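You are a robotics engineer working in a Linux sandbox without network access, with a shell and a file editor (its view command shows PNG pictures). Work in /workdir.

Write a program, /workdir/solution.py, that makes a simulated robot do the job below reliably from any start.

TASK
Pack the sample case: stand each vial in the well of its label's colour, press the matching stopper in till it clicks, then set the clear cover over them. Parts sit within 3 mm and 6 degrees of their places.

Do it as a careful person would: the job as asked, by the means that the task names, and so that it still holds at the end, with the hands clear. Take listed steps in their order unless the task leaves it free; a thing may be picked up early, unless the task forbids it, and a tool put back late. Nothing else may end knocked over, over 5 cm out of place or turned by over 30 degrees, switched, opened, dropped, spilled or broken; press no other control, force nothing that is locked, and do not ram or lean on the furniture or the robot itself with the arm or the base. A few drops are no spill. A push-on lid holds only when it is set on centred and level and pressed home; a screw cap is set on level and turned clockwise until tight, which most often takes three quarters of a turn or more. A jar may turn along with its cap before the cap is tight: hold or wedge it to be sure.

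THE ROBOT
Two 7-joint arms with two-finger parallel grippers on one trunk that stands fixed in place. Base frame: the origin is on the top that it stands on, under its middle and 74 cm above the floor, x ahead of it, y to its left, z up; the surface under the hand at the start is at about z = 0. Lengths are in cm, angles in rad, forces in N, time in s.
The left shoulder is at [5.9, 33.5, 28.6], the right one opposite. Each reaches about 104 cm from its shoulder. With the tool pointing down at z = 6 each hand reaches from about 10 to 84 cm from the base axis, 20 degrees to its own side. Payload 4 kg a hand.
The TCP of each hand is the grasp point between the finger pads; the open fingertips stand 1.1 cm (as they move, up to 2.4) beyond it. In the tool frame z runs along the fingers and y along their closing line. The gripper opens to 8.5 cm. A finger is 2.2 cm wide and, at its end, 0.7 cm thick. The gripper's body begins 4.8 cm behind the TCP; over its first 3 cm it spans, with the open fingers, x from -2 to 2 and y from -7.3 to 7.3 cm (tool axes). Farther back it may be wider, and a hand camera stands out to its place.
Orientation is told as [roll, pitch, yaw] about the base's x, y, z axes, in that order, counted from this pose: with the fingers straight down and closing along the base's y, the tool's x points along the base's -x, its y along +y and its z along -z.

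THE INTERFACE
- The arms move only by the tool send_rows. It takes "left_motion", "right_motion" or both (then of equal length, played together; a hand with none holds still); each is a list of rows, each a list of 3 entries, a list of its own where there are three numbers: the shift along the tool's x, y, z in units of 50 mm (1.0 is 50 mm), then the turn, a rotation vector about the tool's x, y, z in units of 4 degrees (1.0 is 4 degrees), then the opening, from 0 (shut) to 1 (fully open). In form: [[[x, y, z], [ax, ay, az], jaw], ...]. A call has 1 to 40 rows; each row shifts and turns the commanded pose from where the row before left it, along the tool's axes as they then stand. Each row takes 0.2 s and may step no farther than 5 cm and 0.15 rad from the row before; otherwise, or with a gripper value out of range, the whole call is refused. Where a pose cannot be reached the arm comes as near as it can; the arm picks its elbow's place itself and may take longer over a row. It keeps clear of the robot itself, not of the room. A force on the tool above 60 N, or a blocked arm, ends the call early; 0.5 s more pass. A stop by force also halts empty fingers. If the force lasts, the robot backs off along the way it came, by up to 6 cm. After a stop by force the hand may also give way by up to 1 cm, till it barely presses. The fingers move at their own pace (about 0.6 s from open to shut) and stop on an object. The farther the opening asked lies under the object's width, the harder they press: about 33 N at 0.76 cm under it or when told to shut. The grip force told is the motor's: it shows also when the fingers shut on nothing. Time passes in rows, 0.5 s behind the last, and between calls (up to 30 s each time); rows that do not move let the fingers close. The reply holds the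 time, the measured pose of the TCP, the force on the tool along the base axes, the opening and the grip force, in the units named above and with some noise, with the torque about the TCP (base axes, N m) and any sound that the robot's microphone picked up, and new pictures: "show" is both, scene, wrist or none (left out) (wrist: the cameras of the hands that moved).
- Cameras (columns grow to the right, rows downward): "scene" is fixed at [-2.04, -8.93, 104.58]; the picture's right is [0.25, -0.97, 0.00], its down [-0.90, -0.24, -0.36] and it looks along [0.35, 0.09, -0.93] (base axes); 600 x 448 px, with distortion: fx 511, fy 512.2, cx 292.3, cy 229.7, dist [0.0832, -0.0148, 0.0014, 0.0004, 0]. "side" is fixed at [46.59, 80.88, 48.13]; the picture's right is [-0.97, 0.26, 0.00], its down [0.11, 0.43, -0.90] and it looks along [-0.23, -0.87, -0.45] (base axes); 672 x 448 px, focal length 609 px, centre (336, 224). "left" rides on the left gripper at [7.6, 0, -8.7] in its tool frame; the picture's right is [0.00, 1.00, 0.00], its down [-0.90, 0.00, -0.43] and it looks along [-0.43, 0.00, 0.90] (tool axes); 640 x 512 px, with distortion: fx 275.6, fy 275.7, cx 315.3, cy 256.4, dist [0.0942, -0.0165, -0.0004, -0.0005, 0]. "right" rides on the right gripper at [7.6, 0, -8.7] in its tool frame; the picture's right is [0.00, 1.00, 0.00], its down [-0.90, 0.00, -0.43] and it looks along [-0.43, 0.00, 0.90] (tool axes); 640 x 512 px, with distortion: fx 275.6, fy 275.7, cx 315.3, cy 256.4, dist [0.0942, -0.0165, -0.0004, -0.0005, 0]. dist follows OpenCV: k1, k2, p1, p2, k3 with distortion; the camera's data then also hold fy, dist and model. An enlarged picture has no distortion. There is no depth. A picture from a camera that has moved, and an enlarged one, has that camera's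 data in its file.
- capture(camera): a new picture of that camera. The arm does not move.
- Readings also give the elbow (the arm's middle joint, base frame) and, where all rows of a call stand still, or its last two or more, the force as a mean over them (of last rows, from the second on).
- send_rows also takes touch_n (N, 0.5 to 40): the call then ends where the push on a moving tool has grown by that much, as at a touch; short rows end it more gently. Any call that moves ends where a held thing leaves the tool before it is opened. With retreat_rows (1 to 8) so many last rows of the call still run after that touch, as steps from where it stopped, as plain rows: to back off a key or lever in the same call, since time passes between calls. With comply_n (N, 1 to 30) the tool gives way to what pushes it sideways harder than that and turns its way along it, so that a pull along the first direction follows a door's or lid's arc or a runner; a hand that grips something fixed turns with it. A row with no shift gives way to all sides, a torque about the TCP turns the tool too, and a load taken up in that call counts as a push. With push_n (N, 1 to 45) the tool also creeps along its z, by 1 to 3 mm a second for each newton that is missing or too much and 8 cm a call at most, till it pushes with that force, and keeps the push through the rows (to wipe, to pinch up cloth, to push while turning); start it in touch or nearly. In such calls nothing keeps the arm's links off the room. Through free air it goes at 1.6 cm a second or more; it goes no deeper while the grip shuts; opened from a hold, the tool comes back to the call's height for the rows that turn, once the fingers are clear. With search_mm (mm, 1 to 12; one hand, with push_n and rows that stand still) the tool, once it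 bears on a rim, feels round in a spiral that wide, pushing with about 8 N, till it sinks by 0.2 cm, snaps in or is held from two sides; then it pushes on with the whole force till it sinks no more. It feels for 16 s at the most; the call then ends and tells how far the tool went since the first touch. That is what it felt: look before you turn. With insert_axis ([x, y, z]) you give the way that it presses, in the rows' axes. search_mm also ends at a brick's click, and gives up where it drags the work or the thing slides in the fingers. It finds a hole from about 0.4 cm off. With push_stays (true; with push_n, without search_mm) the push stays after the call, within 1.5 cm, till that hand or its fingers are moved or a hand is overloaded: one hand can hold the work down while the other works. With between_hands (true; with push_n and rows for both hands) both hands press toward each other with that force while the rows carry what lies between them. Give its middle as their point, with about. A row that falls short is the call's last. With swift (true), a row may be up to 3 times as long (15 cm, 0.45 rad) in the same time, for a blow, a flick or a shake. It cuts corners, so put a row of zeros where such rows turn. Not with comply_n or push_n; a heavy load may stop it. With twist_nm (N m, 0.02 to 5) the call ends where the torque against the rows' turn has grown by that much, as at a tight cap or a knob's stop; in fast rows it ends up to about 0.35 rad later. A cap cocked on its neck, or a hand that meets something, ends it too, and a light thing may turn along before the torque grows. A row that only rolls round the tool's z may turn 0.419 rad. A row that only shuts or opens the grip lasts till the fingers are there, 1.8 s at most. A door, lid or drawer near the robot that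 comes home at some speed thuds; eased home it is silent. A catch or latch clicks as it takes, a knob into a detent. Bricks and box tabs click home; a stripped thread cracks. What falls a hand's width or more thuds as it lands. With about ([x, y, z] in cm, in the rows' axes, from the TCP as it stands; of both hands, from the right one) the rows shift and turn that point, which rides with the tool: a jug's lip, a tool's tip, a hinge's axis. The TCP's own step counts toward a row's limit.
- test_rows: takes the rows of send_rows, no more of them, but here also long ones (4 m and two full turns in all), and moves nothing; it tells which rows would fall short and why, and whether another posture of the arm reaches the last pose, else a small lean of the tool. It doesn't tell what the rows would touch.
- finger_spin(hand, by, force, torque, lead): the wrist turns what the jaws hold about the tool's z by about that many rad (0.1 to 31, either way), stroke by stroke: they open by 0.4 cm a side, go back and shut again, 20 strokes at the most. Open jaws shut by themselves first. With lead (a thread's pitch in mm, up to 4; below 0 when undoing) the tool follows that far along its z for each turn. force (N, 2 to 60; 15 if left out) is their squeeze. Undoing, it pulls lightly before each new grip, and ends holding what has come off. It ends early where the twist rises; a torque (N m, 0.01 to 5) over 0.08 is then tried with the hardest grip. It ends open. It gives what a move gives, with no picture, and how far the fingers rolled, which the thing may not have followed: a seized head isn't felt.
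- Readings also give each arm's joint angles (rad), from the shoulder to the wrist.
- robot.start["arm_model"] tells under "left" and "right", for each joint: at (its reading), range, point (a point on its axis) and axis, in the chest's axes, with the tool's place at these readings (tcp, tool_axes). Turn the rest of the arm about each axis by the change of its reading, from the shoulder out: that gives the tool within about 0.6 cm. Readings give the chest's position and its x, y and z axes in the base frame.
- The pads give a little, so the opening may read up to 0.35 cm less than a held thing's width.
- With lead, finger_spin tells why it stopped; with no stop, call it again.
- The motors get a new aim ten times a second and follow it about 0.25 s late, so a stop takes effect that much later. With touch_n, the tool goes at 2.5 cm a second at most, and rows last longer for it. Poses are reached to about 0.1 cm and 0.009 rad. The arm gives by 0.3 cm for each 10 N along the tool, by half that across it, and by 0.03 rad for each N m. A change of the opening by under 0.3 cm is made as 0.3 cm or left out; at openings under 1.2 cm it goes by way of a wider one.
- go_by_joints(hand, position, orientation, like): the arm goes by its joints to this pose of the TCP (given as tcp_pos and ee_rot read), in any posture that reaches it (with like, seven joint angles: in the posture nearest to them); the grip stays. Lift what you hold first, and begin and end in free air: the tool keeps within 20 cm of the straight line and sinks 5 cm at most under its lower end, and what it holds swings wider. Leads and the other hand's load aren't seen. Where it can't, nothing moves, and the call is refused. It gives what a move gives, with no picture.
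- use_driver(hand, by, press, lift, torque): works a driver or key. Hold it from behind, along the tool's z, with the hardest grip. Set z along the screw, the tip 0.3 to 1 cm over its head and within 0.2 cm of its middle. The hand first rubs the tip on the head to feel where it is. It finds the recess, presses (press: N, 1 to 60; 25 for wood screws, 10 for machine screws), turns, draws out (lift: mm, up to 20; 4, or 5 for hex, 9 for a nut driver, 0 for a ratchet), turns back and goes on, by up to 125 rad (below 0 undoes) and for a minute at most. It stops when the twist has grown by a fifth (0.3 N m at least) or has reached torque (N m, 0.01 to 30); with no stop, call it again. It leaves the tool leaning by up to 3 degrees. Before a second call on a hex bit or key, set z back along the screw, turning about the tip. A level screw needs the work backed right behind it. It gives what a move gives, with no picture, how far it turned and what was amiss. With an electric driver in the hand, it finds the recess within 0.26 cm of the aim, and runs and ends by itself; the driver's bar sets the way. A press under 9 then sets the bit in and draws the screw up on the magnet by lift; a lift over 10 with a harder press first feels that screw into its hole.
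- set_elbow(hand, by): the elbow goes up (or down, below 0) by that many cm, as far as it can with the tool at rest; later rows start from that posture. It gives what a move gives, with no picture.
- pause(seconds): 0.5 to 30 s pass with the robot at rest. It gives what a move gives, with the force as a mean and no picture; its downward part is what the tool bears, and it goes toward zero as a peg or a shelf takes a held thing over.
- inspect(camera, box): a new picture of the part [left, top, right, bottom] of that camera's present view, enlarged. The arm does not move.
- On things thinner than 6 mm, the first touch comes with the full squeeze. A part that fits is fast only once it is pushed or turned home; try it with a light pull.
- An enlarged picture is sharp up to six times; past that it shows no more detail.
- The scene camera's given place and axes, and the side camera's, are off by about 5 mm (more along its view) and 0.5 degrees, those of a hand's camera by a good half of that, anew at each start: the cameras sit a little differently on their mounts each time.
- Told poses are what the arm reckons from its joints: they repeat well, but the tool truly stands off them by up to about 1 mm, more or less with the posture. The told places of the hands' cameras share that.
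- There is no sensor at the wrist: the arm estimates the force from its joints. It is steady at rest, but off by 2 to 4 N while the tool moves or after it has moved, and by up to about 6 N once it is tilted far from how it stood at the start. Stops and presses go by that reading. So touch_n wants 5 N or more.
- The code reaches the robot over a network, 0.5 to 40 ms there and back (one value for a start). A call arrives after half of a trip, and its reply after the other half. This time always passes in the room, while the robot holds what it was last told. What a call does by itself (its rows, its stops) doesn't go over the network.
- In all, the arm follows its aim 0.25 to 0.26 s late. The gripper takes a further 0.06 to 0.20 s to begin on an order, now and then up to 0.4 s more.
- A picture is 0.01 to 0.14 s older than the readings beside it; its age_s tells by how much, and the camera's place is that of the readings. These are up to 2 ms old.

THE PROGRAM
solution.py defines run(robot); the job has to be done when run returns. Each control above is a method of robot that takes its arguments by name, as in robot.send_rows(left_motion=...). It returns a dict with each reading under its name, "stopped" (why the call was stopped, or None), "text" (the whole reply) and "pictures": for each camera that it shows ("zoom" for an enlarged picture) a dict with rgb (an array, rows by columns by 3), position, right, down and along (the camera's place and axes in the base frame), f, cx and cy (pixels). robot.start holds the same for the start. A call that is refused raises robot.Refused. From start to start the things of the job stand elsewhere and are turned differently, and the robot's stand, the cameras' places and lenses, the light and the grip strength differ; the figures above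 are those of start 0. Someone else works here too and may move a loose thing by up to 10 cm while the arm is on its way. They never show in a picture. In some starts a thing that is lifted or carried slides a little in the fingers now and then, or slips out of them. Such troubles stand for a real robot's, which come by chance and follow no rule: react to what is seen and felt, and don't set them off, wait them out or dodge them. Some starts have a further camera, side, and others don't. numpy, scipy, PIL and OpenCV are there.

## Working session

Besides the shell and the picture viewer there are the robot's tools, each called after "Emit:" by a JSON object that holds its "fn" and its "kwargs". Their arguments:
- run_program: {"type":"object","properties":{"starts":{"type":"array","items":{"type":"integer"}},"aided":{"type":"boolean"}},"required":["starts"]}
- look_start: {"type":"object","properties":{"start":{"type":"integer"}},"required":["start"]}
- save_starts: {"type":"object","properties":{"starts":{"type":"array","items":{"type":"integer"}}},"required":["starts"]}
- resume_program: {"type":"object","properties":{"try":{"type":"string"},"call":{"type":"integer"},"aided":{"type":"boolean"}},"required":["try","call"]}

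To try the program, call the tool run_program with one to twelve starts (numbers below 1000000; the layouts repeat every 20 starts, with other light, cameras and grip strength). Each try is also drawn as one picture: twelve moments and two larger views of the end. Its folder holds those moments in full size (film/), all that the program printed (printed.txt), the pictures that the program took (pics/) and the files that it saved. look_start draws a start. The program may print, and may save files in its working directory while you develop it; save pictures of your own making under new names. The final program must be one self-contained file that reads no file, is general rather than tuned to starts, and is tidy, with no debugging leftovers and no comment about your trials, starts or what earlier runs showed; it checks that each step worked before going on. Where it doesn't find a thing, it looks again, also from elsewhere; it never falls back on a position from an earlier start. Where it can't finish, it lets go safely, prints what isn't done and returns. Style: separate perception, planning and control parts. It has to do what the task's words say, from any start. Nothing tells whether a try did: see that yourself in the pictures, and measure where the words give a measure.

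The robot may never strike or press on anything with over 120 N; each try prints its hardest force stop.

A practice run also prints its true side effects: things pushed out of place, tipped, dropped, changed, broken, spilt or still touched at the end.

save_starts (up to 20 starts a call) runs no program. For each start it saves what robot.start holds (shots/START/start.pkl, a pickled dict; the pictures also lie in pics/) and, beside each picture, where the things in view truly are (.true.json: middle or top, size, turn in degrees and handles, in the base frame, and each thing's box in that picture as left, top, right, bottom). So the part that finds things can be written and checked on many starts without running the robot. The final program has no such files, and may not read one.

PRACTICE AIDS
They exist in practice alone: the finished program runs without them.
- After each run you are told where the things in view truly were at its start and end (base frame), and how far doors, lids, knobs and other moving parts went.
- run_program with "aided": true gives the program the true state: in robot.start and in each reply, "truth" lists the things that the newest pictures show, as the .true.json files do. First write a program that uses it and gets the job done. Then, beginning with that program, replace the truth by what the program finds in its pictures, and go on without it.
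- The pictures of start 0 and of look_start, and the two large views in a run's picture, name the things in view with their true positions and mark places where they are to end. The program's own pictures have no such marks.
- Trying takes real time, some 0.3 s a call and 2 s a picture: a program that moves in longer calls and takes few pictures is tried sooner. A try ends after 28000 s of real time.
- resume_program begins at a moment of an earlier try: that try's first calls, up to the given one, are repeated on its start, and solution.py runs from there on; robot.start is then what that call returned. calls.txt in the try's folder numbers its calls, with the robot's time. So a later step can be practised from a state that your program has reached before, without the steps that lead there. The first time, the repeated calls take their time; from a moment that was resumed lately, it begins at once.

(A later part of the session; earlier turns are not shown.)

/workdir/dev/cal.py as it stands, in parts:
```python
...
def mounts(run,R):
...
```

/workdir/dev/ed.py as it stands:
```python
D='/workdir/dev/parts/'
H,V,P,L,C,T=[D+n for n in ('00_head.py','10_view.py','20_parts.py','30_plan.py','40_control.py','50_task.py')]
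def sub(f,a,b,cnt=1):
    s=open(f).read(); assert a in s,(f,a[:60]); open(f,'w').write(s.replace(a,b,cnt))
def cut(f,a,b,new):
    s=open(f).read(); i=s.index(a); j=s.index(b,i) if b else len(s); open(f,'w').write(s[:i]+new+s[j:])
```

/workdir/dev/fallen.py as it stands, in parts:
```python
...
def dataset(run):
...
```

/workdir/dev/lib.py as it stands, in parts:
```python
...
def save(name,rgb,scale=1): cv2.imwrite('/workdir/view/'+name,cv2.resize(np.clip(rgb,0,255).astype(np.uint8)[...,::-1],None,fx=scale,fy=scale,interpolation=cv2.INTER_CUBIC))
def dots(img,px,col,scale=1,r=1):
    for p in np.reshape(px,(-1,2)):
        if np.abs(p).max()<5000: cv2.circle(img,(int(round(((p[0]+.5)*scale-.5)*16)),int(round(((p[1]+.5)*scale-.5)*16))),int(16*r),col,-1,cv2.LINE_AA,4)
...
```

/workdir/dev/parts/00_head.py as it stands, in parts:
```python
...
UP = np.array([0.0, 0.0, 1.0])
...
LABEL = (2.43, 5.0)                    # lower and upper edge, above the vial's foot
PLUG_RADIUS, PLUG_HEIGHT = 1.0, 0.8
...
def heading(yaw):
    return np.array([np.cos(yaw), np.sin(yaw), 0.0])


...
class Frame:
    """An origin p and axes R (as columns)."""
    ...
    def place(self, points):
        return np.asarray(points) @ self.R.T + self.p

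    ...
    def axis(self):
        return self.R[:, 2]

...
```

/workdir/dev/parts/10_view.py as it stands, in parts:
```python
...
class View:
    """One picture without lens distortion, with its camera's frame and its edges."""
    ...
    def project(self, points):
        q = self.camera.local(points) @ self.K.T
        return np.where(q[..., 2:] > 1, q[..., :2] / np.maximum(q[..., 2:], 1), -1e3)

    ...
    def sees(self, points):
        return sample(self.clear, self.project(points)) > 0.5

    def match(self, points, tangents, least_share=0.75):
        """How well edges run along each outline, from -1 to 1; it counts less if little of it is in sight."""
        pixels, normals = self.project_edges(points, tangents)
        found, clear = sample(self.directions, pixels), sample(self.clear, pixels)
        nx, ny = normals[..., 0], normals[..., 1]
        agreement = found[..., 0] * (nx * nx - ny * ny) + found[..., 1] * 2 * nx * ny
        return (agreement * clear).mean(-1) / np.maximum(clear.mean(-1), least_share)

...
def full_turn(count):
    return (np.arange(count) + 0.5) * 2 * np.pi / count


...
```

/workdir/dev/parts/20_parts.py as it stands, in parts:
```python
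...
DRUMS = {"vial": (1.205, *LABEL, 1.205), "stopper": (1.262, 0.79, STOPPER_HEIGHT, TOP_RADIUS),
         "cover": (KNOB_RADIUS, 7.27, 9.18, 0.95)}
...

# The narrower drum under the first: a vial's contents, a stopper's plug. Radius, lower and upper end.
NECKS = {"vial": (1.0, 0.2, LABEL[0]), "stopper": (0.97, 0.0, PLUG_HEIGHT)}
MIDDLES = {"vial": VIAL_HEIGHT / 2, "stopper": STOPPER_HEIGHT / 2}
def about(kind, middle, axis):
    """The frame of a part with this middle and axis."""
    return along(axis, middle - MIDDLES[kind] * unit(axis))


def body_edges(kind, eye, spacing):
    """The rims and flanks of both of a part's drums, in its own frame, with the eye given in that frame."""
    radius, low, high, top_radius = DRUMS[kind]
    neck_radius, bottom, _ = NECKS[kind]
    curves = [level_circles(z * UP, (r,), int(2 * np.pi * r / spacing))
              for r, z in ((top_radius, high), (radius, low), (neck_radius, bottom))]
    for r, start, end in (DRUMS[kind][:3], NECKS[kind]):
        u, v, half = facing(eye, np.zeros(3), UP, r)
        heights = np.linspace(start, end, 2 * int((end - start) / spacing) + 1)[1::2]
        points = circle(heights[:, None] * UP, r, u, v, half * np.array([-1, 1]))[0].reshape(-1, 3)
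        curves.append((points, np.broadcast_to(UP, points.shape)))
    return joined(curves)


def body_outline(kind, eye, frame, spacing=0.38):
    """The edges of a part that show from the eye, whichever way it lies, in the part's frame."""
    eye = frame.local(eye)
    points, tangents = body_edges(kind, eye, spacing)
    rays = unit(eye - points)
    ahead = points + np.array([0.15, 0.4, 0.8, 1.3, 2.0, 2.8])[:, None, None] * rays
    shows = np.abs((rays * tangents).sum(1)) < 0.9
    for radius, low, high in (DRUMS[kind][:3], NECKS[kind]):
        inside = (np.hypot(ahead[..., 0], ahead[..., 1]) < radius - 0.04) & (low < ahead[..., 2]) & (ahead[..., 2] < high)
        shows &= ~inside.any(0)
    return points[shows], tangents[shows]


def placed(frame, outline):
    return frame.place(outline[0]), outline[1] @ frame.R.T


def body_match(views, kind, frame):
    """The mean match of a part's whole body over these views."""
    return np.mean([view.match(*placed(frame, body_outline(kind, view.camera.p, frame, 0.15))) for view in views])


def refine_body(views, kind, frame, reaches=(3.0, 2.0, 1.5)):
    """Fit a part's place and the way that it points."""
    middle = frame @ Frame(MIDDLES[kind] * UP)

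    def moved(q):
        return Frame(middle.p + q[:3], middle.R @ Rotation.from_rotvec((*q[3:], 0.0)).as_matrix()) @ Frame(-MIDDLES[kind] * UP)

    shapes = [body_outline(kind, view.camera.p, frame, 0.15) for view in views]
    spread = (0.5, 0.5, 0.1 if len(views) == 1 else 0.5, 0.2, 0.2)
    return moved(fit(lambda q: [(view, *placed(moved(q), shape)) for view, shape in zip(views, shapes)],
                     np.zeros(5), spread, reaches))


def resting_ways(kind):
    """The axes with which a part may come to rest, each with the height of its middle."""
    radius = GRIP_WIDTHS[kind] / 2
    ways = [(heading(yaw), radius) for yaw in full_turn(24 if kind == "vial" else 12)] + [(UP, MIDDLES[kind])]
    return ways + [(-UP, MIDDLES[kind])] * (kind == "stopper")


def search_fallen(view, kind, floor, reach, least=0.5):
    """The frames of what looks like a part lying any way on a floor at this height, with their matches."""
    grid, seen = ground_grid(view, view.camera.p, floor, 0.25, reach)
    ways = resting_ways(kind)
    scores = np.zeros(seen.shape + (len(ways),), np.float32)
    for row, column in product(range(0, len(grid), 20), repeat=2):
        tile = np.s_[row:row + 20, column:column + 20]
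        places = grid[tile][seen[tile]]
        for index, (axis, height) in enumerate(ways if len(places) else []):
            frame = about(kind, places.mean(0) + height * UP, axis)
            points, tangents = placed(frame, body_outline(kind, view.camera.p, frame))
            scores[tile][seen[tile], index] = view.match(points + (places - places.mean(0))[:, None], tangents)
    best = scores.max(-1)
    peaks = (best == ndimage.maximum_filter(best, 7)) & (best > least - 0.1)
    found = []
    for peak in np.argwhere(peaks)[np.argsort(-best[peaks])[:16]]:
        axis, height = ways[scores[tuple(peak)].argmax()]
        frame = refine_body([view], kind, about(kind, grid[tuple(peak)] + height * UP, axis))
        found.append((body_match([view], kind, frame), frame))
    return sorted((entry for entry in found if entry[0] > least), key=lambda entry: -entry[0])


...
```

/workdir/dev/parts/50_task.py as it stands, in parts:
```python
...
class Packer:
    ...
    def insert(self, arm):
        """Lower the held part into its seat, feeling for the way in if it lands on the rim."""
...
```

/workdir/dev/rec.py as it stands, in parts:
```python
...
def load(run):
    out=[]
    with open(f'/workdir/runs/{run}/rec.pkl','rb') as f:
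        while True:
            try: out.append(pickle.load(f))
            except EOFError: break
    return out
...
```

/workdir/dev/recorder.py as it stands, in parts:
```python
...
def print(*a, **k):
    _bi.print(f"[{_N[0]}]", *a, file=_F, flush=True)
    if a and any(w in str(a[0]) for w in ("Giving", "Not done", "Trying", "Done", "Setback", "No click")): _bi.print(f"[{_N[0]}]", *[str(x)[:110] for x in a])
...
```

View /workdir/view/a.png

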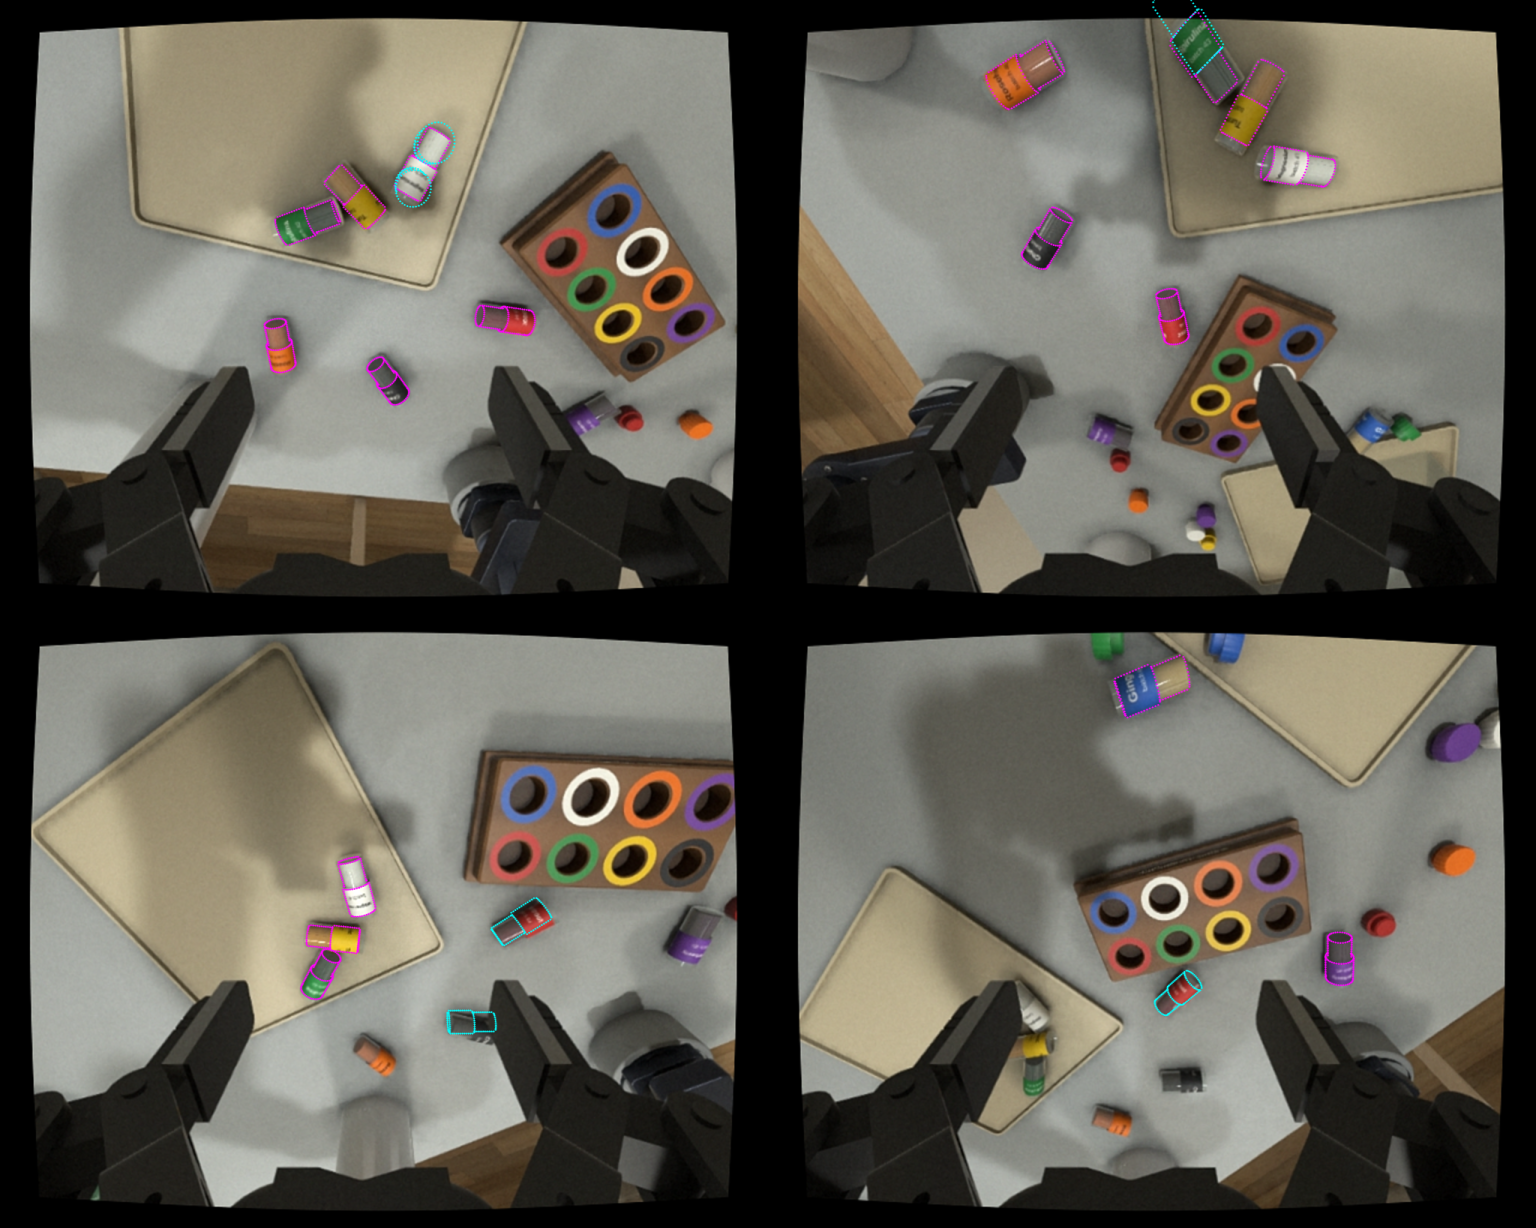

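```bash
cd /workdir; cat > dev/t_pose.py <<'E'
import sys; sys.path.insert(0,'/workdir/dev')
from fallen import *
def shrink(R,i,M,k):
    p=pic(R[i][2]); p=dict(p); p['rgb']=cv2.resize(p['rgb'],None,fx=1/k,fy=1/k,interpolation=cv2.INTER_AREA)
    for n in('f','fy'):
        if n in p: p[n]/=k
    p['cx']=(p['cx']+.5)/k-.5; p['cy']=(p['cy']+.5)/k-.5
    v=View(p); side=R[i][1]['camera']; v.camera=v.camera@M[side]; v.white=M[side+'_white']; return v
def pairs(kind,k=2):
    for run in ('010_start20','010_start43','010_start66'):
        far,close,T,case=dataset(run); R=load(run); M=mounts(run,R)
        Z=[shrink(R,v.index,M,k) for n,v in close if n=='inspect']
        for a,b in zip(Z[::2],Z[1::2]):
            for n,t in T.items():
                c=np.array(t['centre'])
                if kind in n and all(v.sees(c+np.array([[2,0,0],[-2,0,0],[0,2,0],[0,-2,0]])).all() for v in (a,b)): yield run,n,t,[a,b]
def evidence(views,kind,frame,c):
    tot=0
    for v in views:
        pts,tan=placed(frame,body_outline(kind,v.camera.p,frame,.1)); tot+=(v.match(pts,tan)-c)*len(pts)*.1
    return tot/len(views)
if __name__=='__main__':
    kind=sys.argv[1]; k=float(sys.argv[2]); tiles=[]; rng=np.random.default_rng(0)
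    for run,n,t,views in pairs(kind,k):
        c=np.array(t['centre'])+rng.normal(0,.12,3); t0=time.time()
        ways=[a for a,h in resting_ways(kind)]
        if kind=='stopper': ways+=[heading(y)*.7+s*.7*UP for y in full_turn(6) for s in(1,-1)]
        F=[refine_body(views,kind,refine_body(views,kind,about(kind,c,a),(12/k,8/k)),(6/k,4/k,3/k)) for a in ways]
        sc=[(evidence(views,kind,f,.3),body_match(views,kind,f),f) for f in F]; sc.sort(key=lambda e:-e[0]); b=sc[0]
        other=next(e for e in sc if e[2].axis@b[2].axis<.85)
        ang=lambda f:np.degrees(np.arccos(f.axis[2]))
        print(run[-2:],n,'true',t['tilt'],f'| {ang(b[2]):.0f} ev {b[0]:.1f} m {b[1]:.2f} d',(b[2].place(MIDDLES[kind]*UP)-t['centre']).round(2),f'| next {ang(other[2]):.0f} ev {other[0]:.1f} m {other[1]:.2f}',round(time.time()-t0,1))
        for v in views:
            im=big(v,k,1.2); dots(im,v.project(placed(b[2],body_outline(kind,v.camera.p,b[2],.15))[0]),(0,255,255),k,1.5)
            px=v.project(np.array(t['centre']))*k; s=200 if kind=='stopper' else 380; tiles.append(cv2.resize(cv2.getRectSubPix(im,(s,s),tuple(px)),(200,200)))
    tiles=tiles[:36]; tiles+=[tiles[0]*0]*(-len(tiles)%6)
    save('a.png',np.vstack([np.hstack(tiles[i:i+6]) for i in range(0,len(tiles),6)]))
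E
python3 dev/t_pose.py stopper 2
```

```text
20 black stopper true 0 | 1 ev 7.2 m 0.76 d [-0.02 -0.08  0.14] | next 41 ev 2.1 m 0.42 0.4
20 yellow stopper true 140 | 137 ev 9.8 m 0.84 d [-0.04 -0.19  0.11] | next 167 ev 6.0 m 0.67 0.4
20 green stopper true 180 | 174 ev 5.6 m 0.69 d [0.26 0.07 0.17] | next 139 ev 5.2 m 0.58 0.4
43 black stopper true 180 | 173 ev 7.9 m 0.87 d [-0.1   0.01 -0.28] | next 7 ev 5.9 m 0.77 0.4
43 yellow stopper true 180 | 174 ev 8.1 m 0.74 d [-0.08  0.11 -0.07] | next 34 ev 4.9 m 0.63 0.4
43 green stopper true 90 | 90 ev 5.6 m 0.70 d [0.02 0.07 0.05] | next 177 ev 1.4 m 0.40 0.4
43 red stopper true 180 | 177 ev 7.5 m 0.83 d [-0.02  0.08  0.09] | next 6 ev 5.5 m 0.75 0.4
66 yellow stopper true 151 | 11 ev 4.2 m 0.55 d [ 0.24 -0.04 -0.39] | next 141 ev 4.0 m 0.52 0.4
66 green stopper true 90 | 90 ev 7.1 m 0.79 d [0.01 0.05 0.04] | next 91 ev 1.0 m 0.37 0.4
66 red stopper true 180 | 45 ev 2.8 m 0.50 d [ 0.06 -0.02 -0.3 ] | next 136 ev 2.8 m 0.48 0.4
66 purple stopper true 180 | 173 ev 4.9 m 0.64 d [-0.04 -0.02 -0.18] | next 142 ev 3.2 m 0.47 0.4
```

View /workdir/view/a.png

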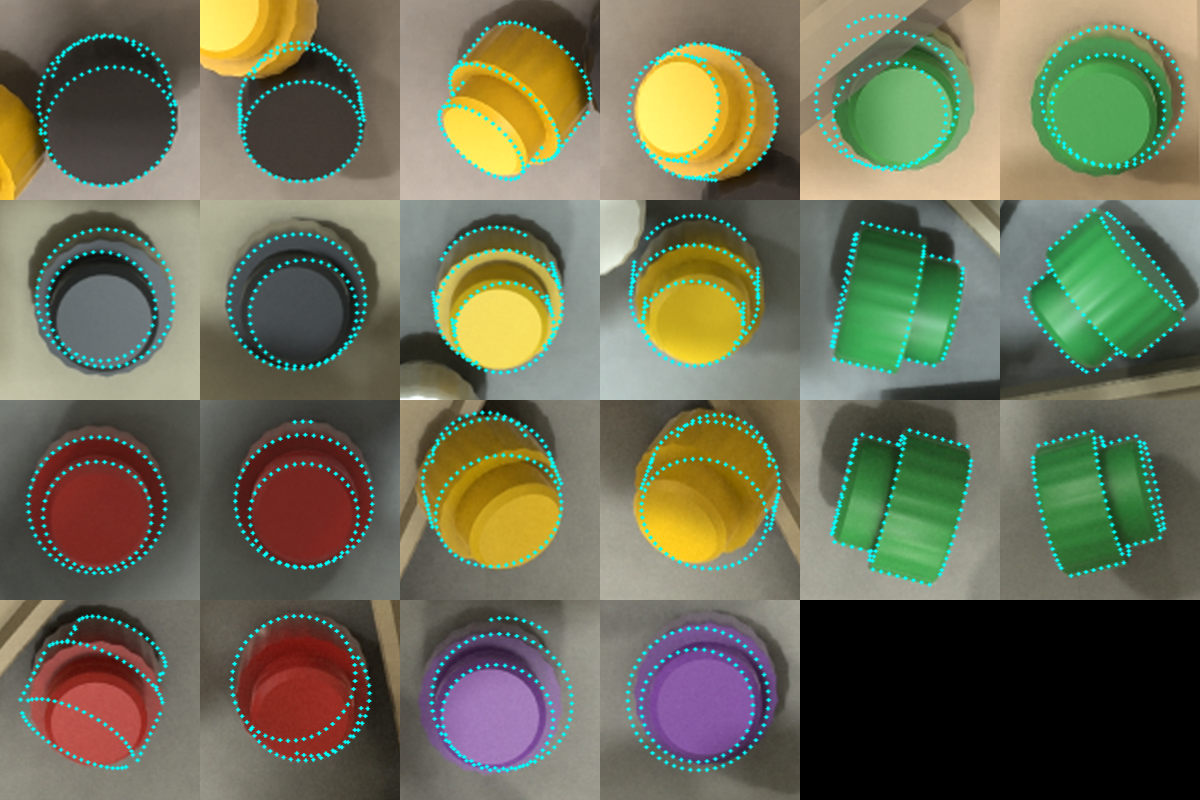

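```bash
cd /workdir; cat > /tmp/e.py <<'E'
import sys; sys.path.insert(0,'/workdir/dev')
from ed import *
sub(P,'''Radius, lower and upper end.
NECKS = {"vial": (1.0, 0.2, LABEL[0]), "stopper": (0.97, 0.0, PLUG_HEIGHT)}''','''Its last radius is the lower end's.
NECKS = {"vial": (1.0, 0.2, LABEL[0], 1.0), "stopper": (1.0, 0.0, PLUG_HEIGHT, 0.9)}''')
sub(P,'''    neck_radius, bottom, _ = NECKS[kind]
''','''    _, bottom, _, bottom_radius = NECKS[kind]
''')
sub(P,'(neck_radius, bottom))]','(bottom_radius, bottom))]')
sub(P,'for r, start, end in (DRUMS[kind][:3], NECKS[kind]):','for r, start, end, _ in (DRUMS[kind], NECKS[kind]):')
sub(P,'''    for radius, low, high in (DRUMS[kind][:3], NECKS[kind]):
        inside = (np.hypot(ahead[..., 0], ahead[..., 1]) < radius - 0.04) & (low < ahead[..., 2]) & (ahead[..., 2] < high)
''','''    for radius, low, high, _ in (DRUMS[kind], NECKS[kind]):
        inside = (np.hypot(ahead[..., 0], ahead[..., 1]) < radius - 0.04) & (low < ahead[..., 2]) & (ahead[..., 2] < high)
''')
cut(P,'def body_match(','def refine_body','''def body_match(view, kind, frame):
    return float(view.match(*placed(frame, body_outline(kind, view.camera.p, frame, 0.15))))


def body_support(views, kind, frame, shifts=np.zeros((1, 3))):
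    """How many cm of edges speak for a part in this frame, less those that speak against it, at each shift."""
    support = 0.0
    for view in views:
        points, tangents = placed(frame, body_outline(kind, view.camera.p, frame, 0.2))
        support += 0.2 * len(points) * (view.match(points + shifts[:, None], tangents) - 0.3)
    return support / len(views)


''')
sub(P,'body_match([view], kind, frame)','body_match(view, kind, frame)')
sub(P,'''def search_fallen(''','''def best_posture(views, kind, middle):
    """The frame of the part that lies about at middle, whichever way it points, and its support."""
    shifts = np.array(list(product(np.linspace(-0.75, 0.75, 11), repeat=2)))
    shifts = np.concatenate([np.insert(shifts, 2, z, axis=1) for z in np.linspace(-0.6, 0.6, 7)])
    axes = [axis for axis, _ in resting_ways(kind)]
    axes += [np.sin(lean) * heading(yaw) + np.cos(lean) * UP for lean in (0.5, 1.1, 2.1, 2.65) for yaw in full_turn(8)]
    rough = []
    for frame in (about(kind, middle, axis) for axis in axes):
        support = body_support(views, kind, frame, shifts)
        rough.append((support.max(), Frame(frame.p + shifts[support.argmax()], frame.R)))
    rough.sort(key=lambda entry: -entry[0])
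    frames = [refine_body(views, kind, frame) for _, frame in rough[:8]]
    return max(((frame, body_support(views, kind, frame)[0]) for frame in frames), key=lambda entry: entry[1])


def search_fallen(''')
E
python3 /tmp/e.py; cat > dev/t_pose2.py <<'E'
import sys; sys.path.insert(0,'/workdir/dev')
from fallen import *
from t_pose import pairs
kind=sys.argv[1]; rng=np.random.default_rng(0); ang=lambda f:np.degrees(np.arccos(f.axis[2]))
def show(run,n,t,views):
    c=np.array(t['centre']); t0=time.time(); f,s=best_posture(views,kind,c+rng.normal(0,.2,3))
    up=body_support(views,kind,refine_body(views,kind,about(kind,f.place(MIDDLES[kind]*UP),UP)))[0]
    print(run[-2:],n[:6],len(views),'true',t['tilt'],f'| {ang(f):.0f} ev {s:.1f} up {up:.1f} d',(f.place(MIDDLES[kind]*UP)-c).round(2),round(time.time()-t0,1),'BAD' if abs(ang(f)-t['tilt'])>15 else '')
if sys.argv[2]=='zoom':
    for run,n,t,views in pairs(kind,2.5): show(run,n,t,views)
else:
  for run in ('010_start20','010_start43','010_start66'):
    far,close,T,case=dataset(run)
    for n,t in T.items():
        c=np.array(t['centre'])
        if kind not in n: continue
        V=[v for v in far['left']+far['right'] if v.sees(c+np.array([[1.8,0,0],[-1.8,0,0],[0,1.8,0],[0,-1.8,0]])).all() and np.linalg.norm((v.camera.p-c)[:2])<28]
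        if len(V)>=2: show(run,n,t,V[:int(sys.argv[2])])
E
python3 dev/t_pose2.py stopper zoom; python3 dev/t_pose2.py stopper 3
```

```text
20 black  2 true 0 | 0 ev 6.9 up 6.9 d [-0.01 -0.07  0.15] 0.8 
20 yellow 2 true 140 | 145 ev 8.6 up 3.2 d [-0.04 -0.21  0.09] 0.7 
20 green  2 true 180 | 176 ev 8.2 up 5.2 d [-0.01 -0.06  0.06] 0.7 
43 black  2 true 180 | 177 ev 8.0 up 5.8 d [-0.07  0.08 -0.06] 0.7 
43 yellow 2 true 180 | 177 ev 10.0 up 3.4 d [-0.01  0.06  0.07] 0.7 
43 green  2 true 90 | 29 ev 2.6 up 0.4 d [ 0.2   0.34 -0.3 ] 0.7 BAD
43 red st 2 true 180 | 176 ev 6.8 up 4.1 d [-0.03  0.08  0.1 ] 0.7 
66 yellow 2 true 151 | 155 ev 8.0 up 1.7 d [ 0.06  0.08 -0.14] 0.7 
66 green  2 true 90 | 155 ev 1.9 up 0.3 d [-0.02  0.03  0.1 ] 0.7 BAD
66 red st 2 true 180 | 177 ev 8.5 up 2.6 d [ 0.07  0.06 -0.08] 0.7 
66 purple 2 true 180 | 176 ev 7.4 up 4.5 d [0.09 0.16 0.03] 0.7 
20 black  3 true 0 | 1 ev 6.8 up 6.8 d [-0.02 -0.03  0.  ] 1.1 
20 yellow 2 true 140 | 145 ev 6.6 up 3.8 d [-0.02 -0.14 -0.01] 0.7 
20 green  3 true 180 | 7 ev 8.6 up 8.2 d [ 0.01 -0.03 -0.62] 1.1 BAD
20 red st 3 true 180 | 170 ev 9.5 up 5.0 d [ 0.05 -0.11 -0.13] 1.1 
20 purple 3 true 0 | 1 ev 7.1 up 7.1 d [-0.05 -0.05 -0.01] 1.0 
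43 black  3 true 180 | 175 ev 7.7 up 3.8 d [-0.1   0.07 -0.03] 1.0 
43 yellow 3 true 180 | 178 ev 8.5 up 7.2 d [-0.04  0.11 -0.11] 1.0 
43 green  3 true 90 | 89 ev 6.1 up 4.4 d [-0.02  0.02 -0.09] 1.1 
43 red st 3 true 180 | 178 ev 9.1 up 9.0 d [ 0.07  0.07 -0.09] 1.0 
43 purple 3 true 0 | 2 ev 6.4 up 6.4 d [0.11 0.1  0.1 ] 1.1 
43 orange 3 true 0 | 2 ev 7.7 up 7.7 d [0.39 0.12 0.29] 1.0 
66 black  3 true 0 | 3 ev 7.4 up 7.4 d [ 0.02  0.01 -0.03] 1.1 
66 yellow 3 true 151 | 7 ev 5.1 up 5.1 d [ 0.12  0.11 -0.6 ] 1.1 BAD
66 red st 3 true 180 | 177 ev 8.0 up 7.0 d [ 0.09  0.07 -0.12] 1.1 
66 purple 3 true 180 | 175 ev 7.8 up 6.5 d [ 0.05  0.06 -0.12] 1.1 
66 orange 3 true 0 | 1 ev 7.8 up 7.8 d [ 0.    0.13 -0.19] 1.1 
```

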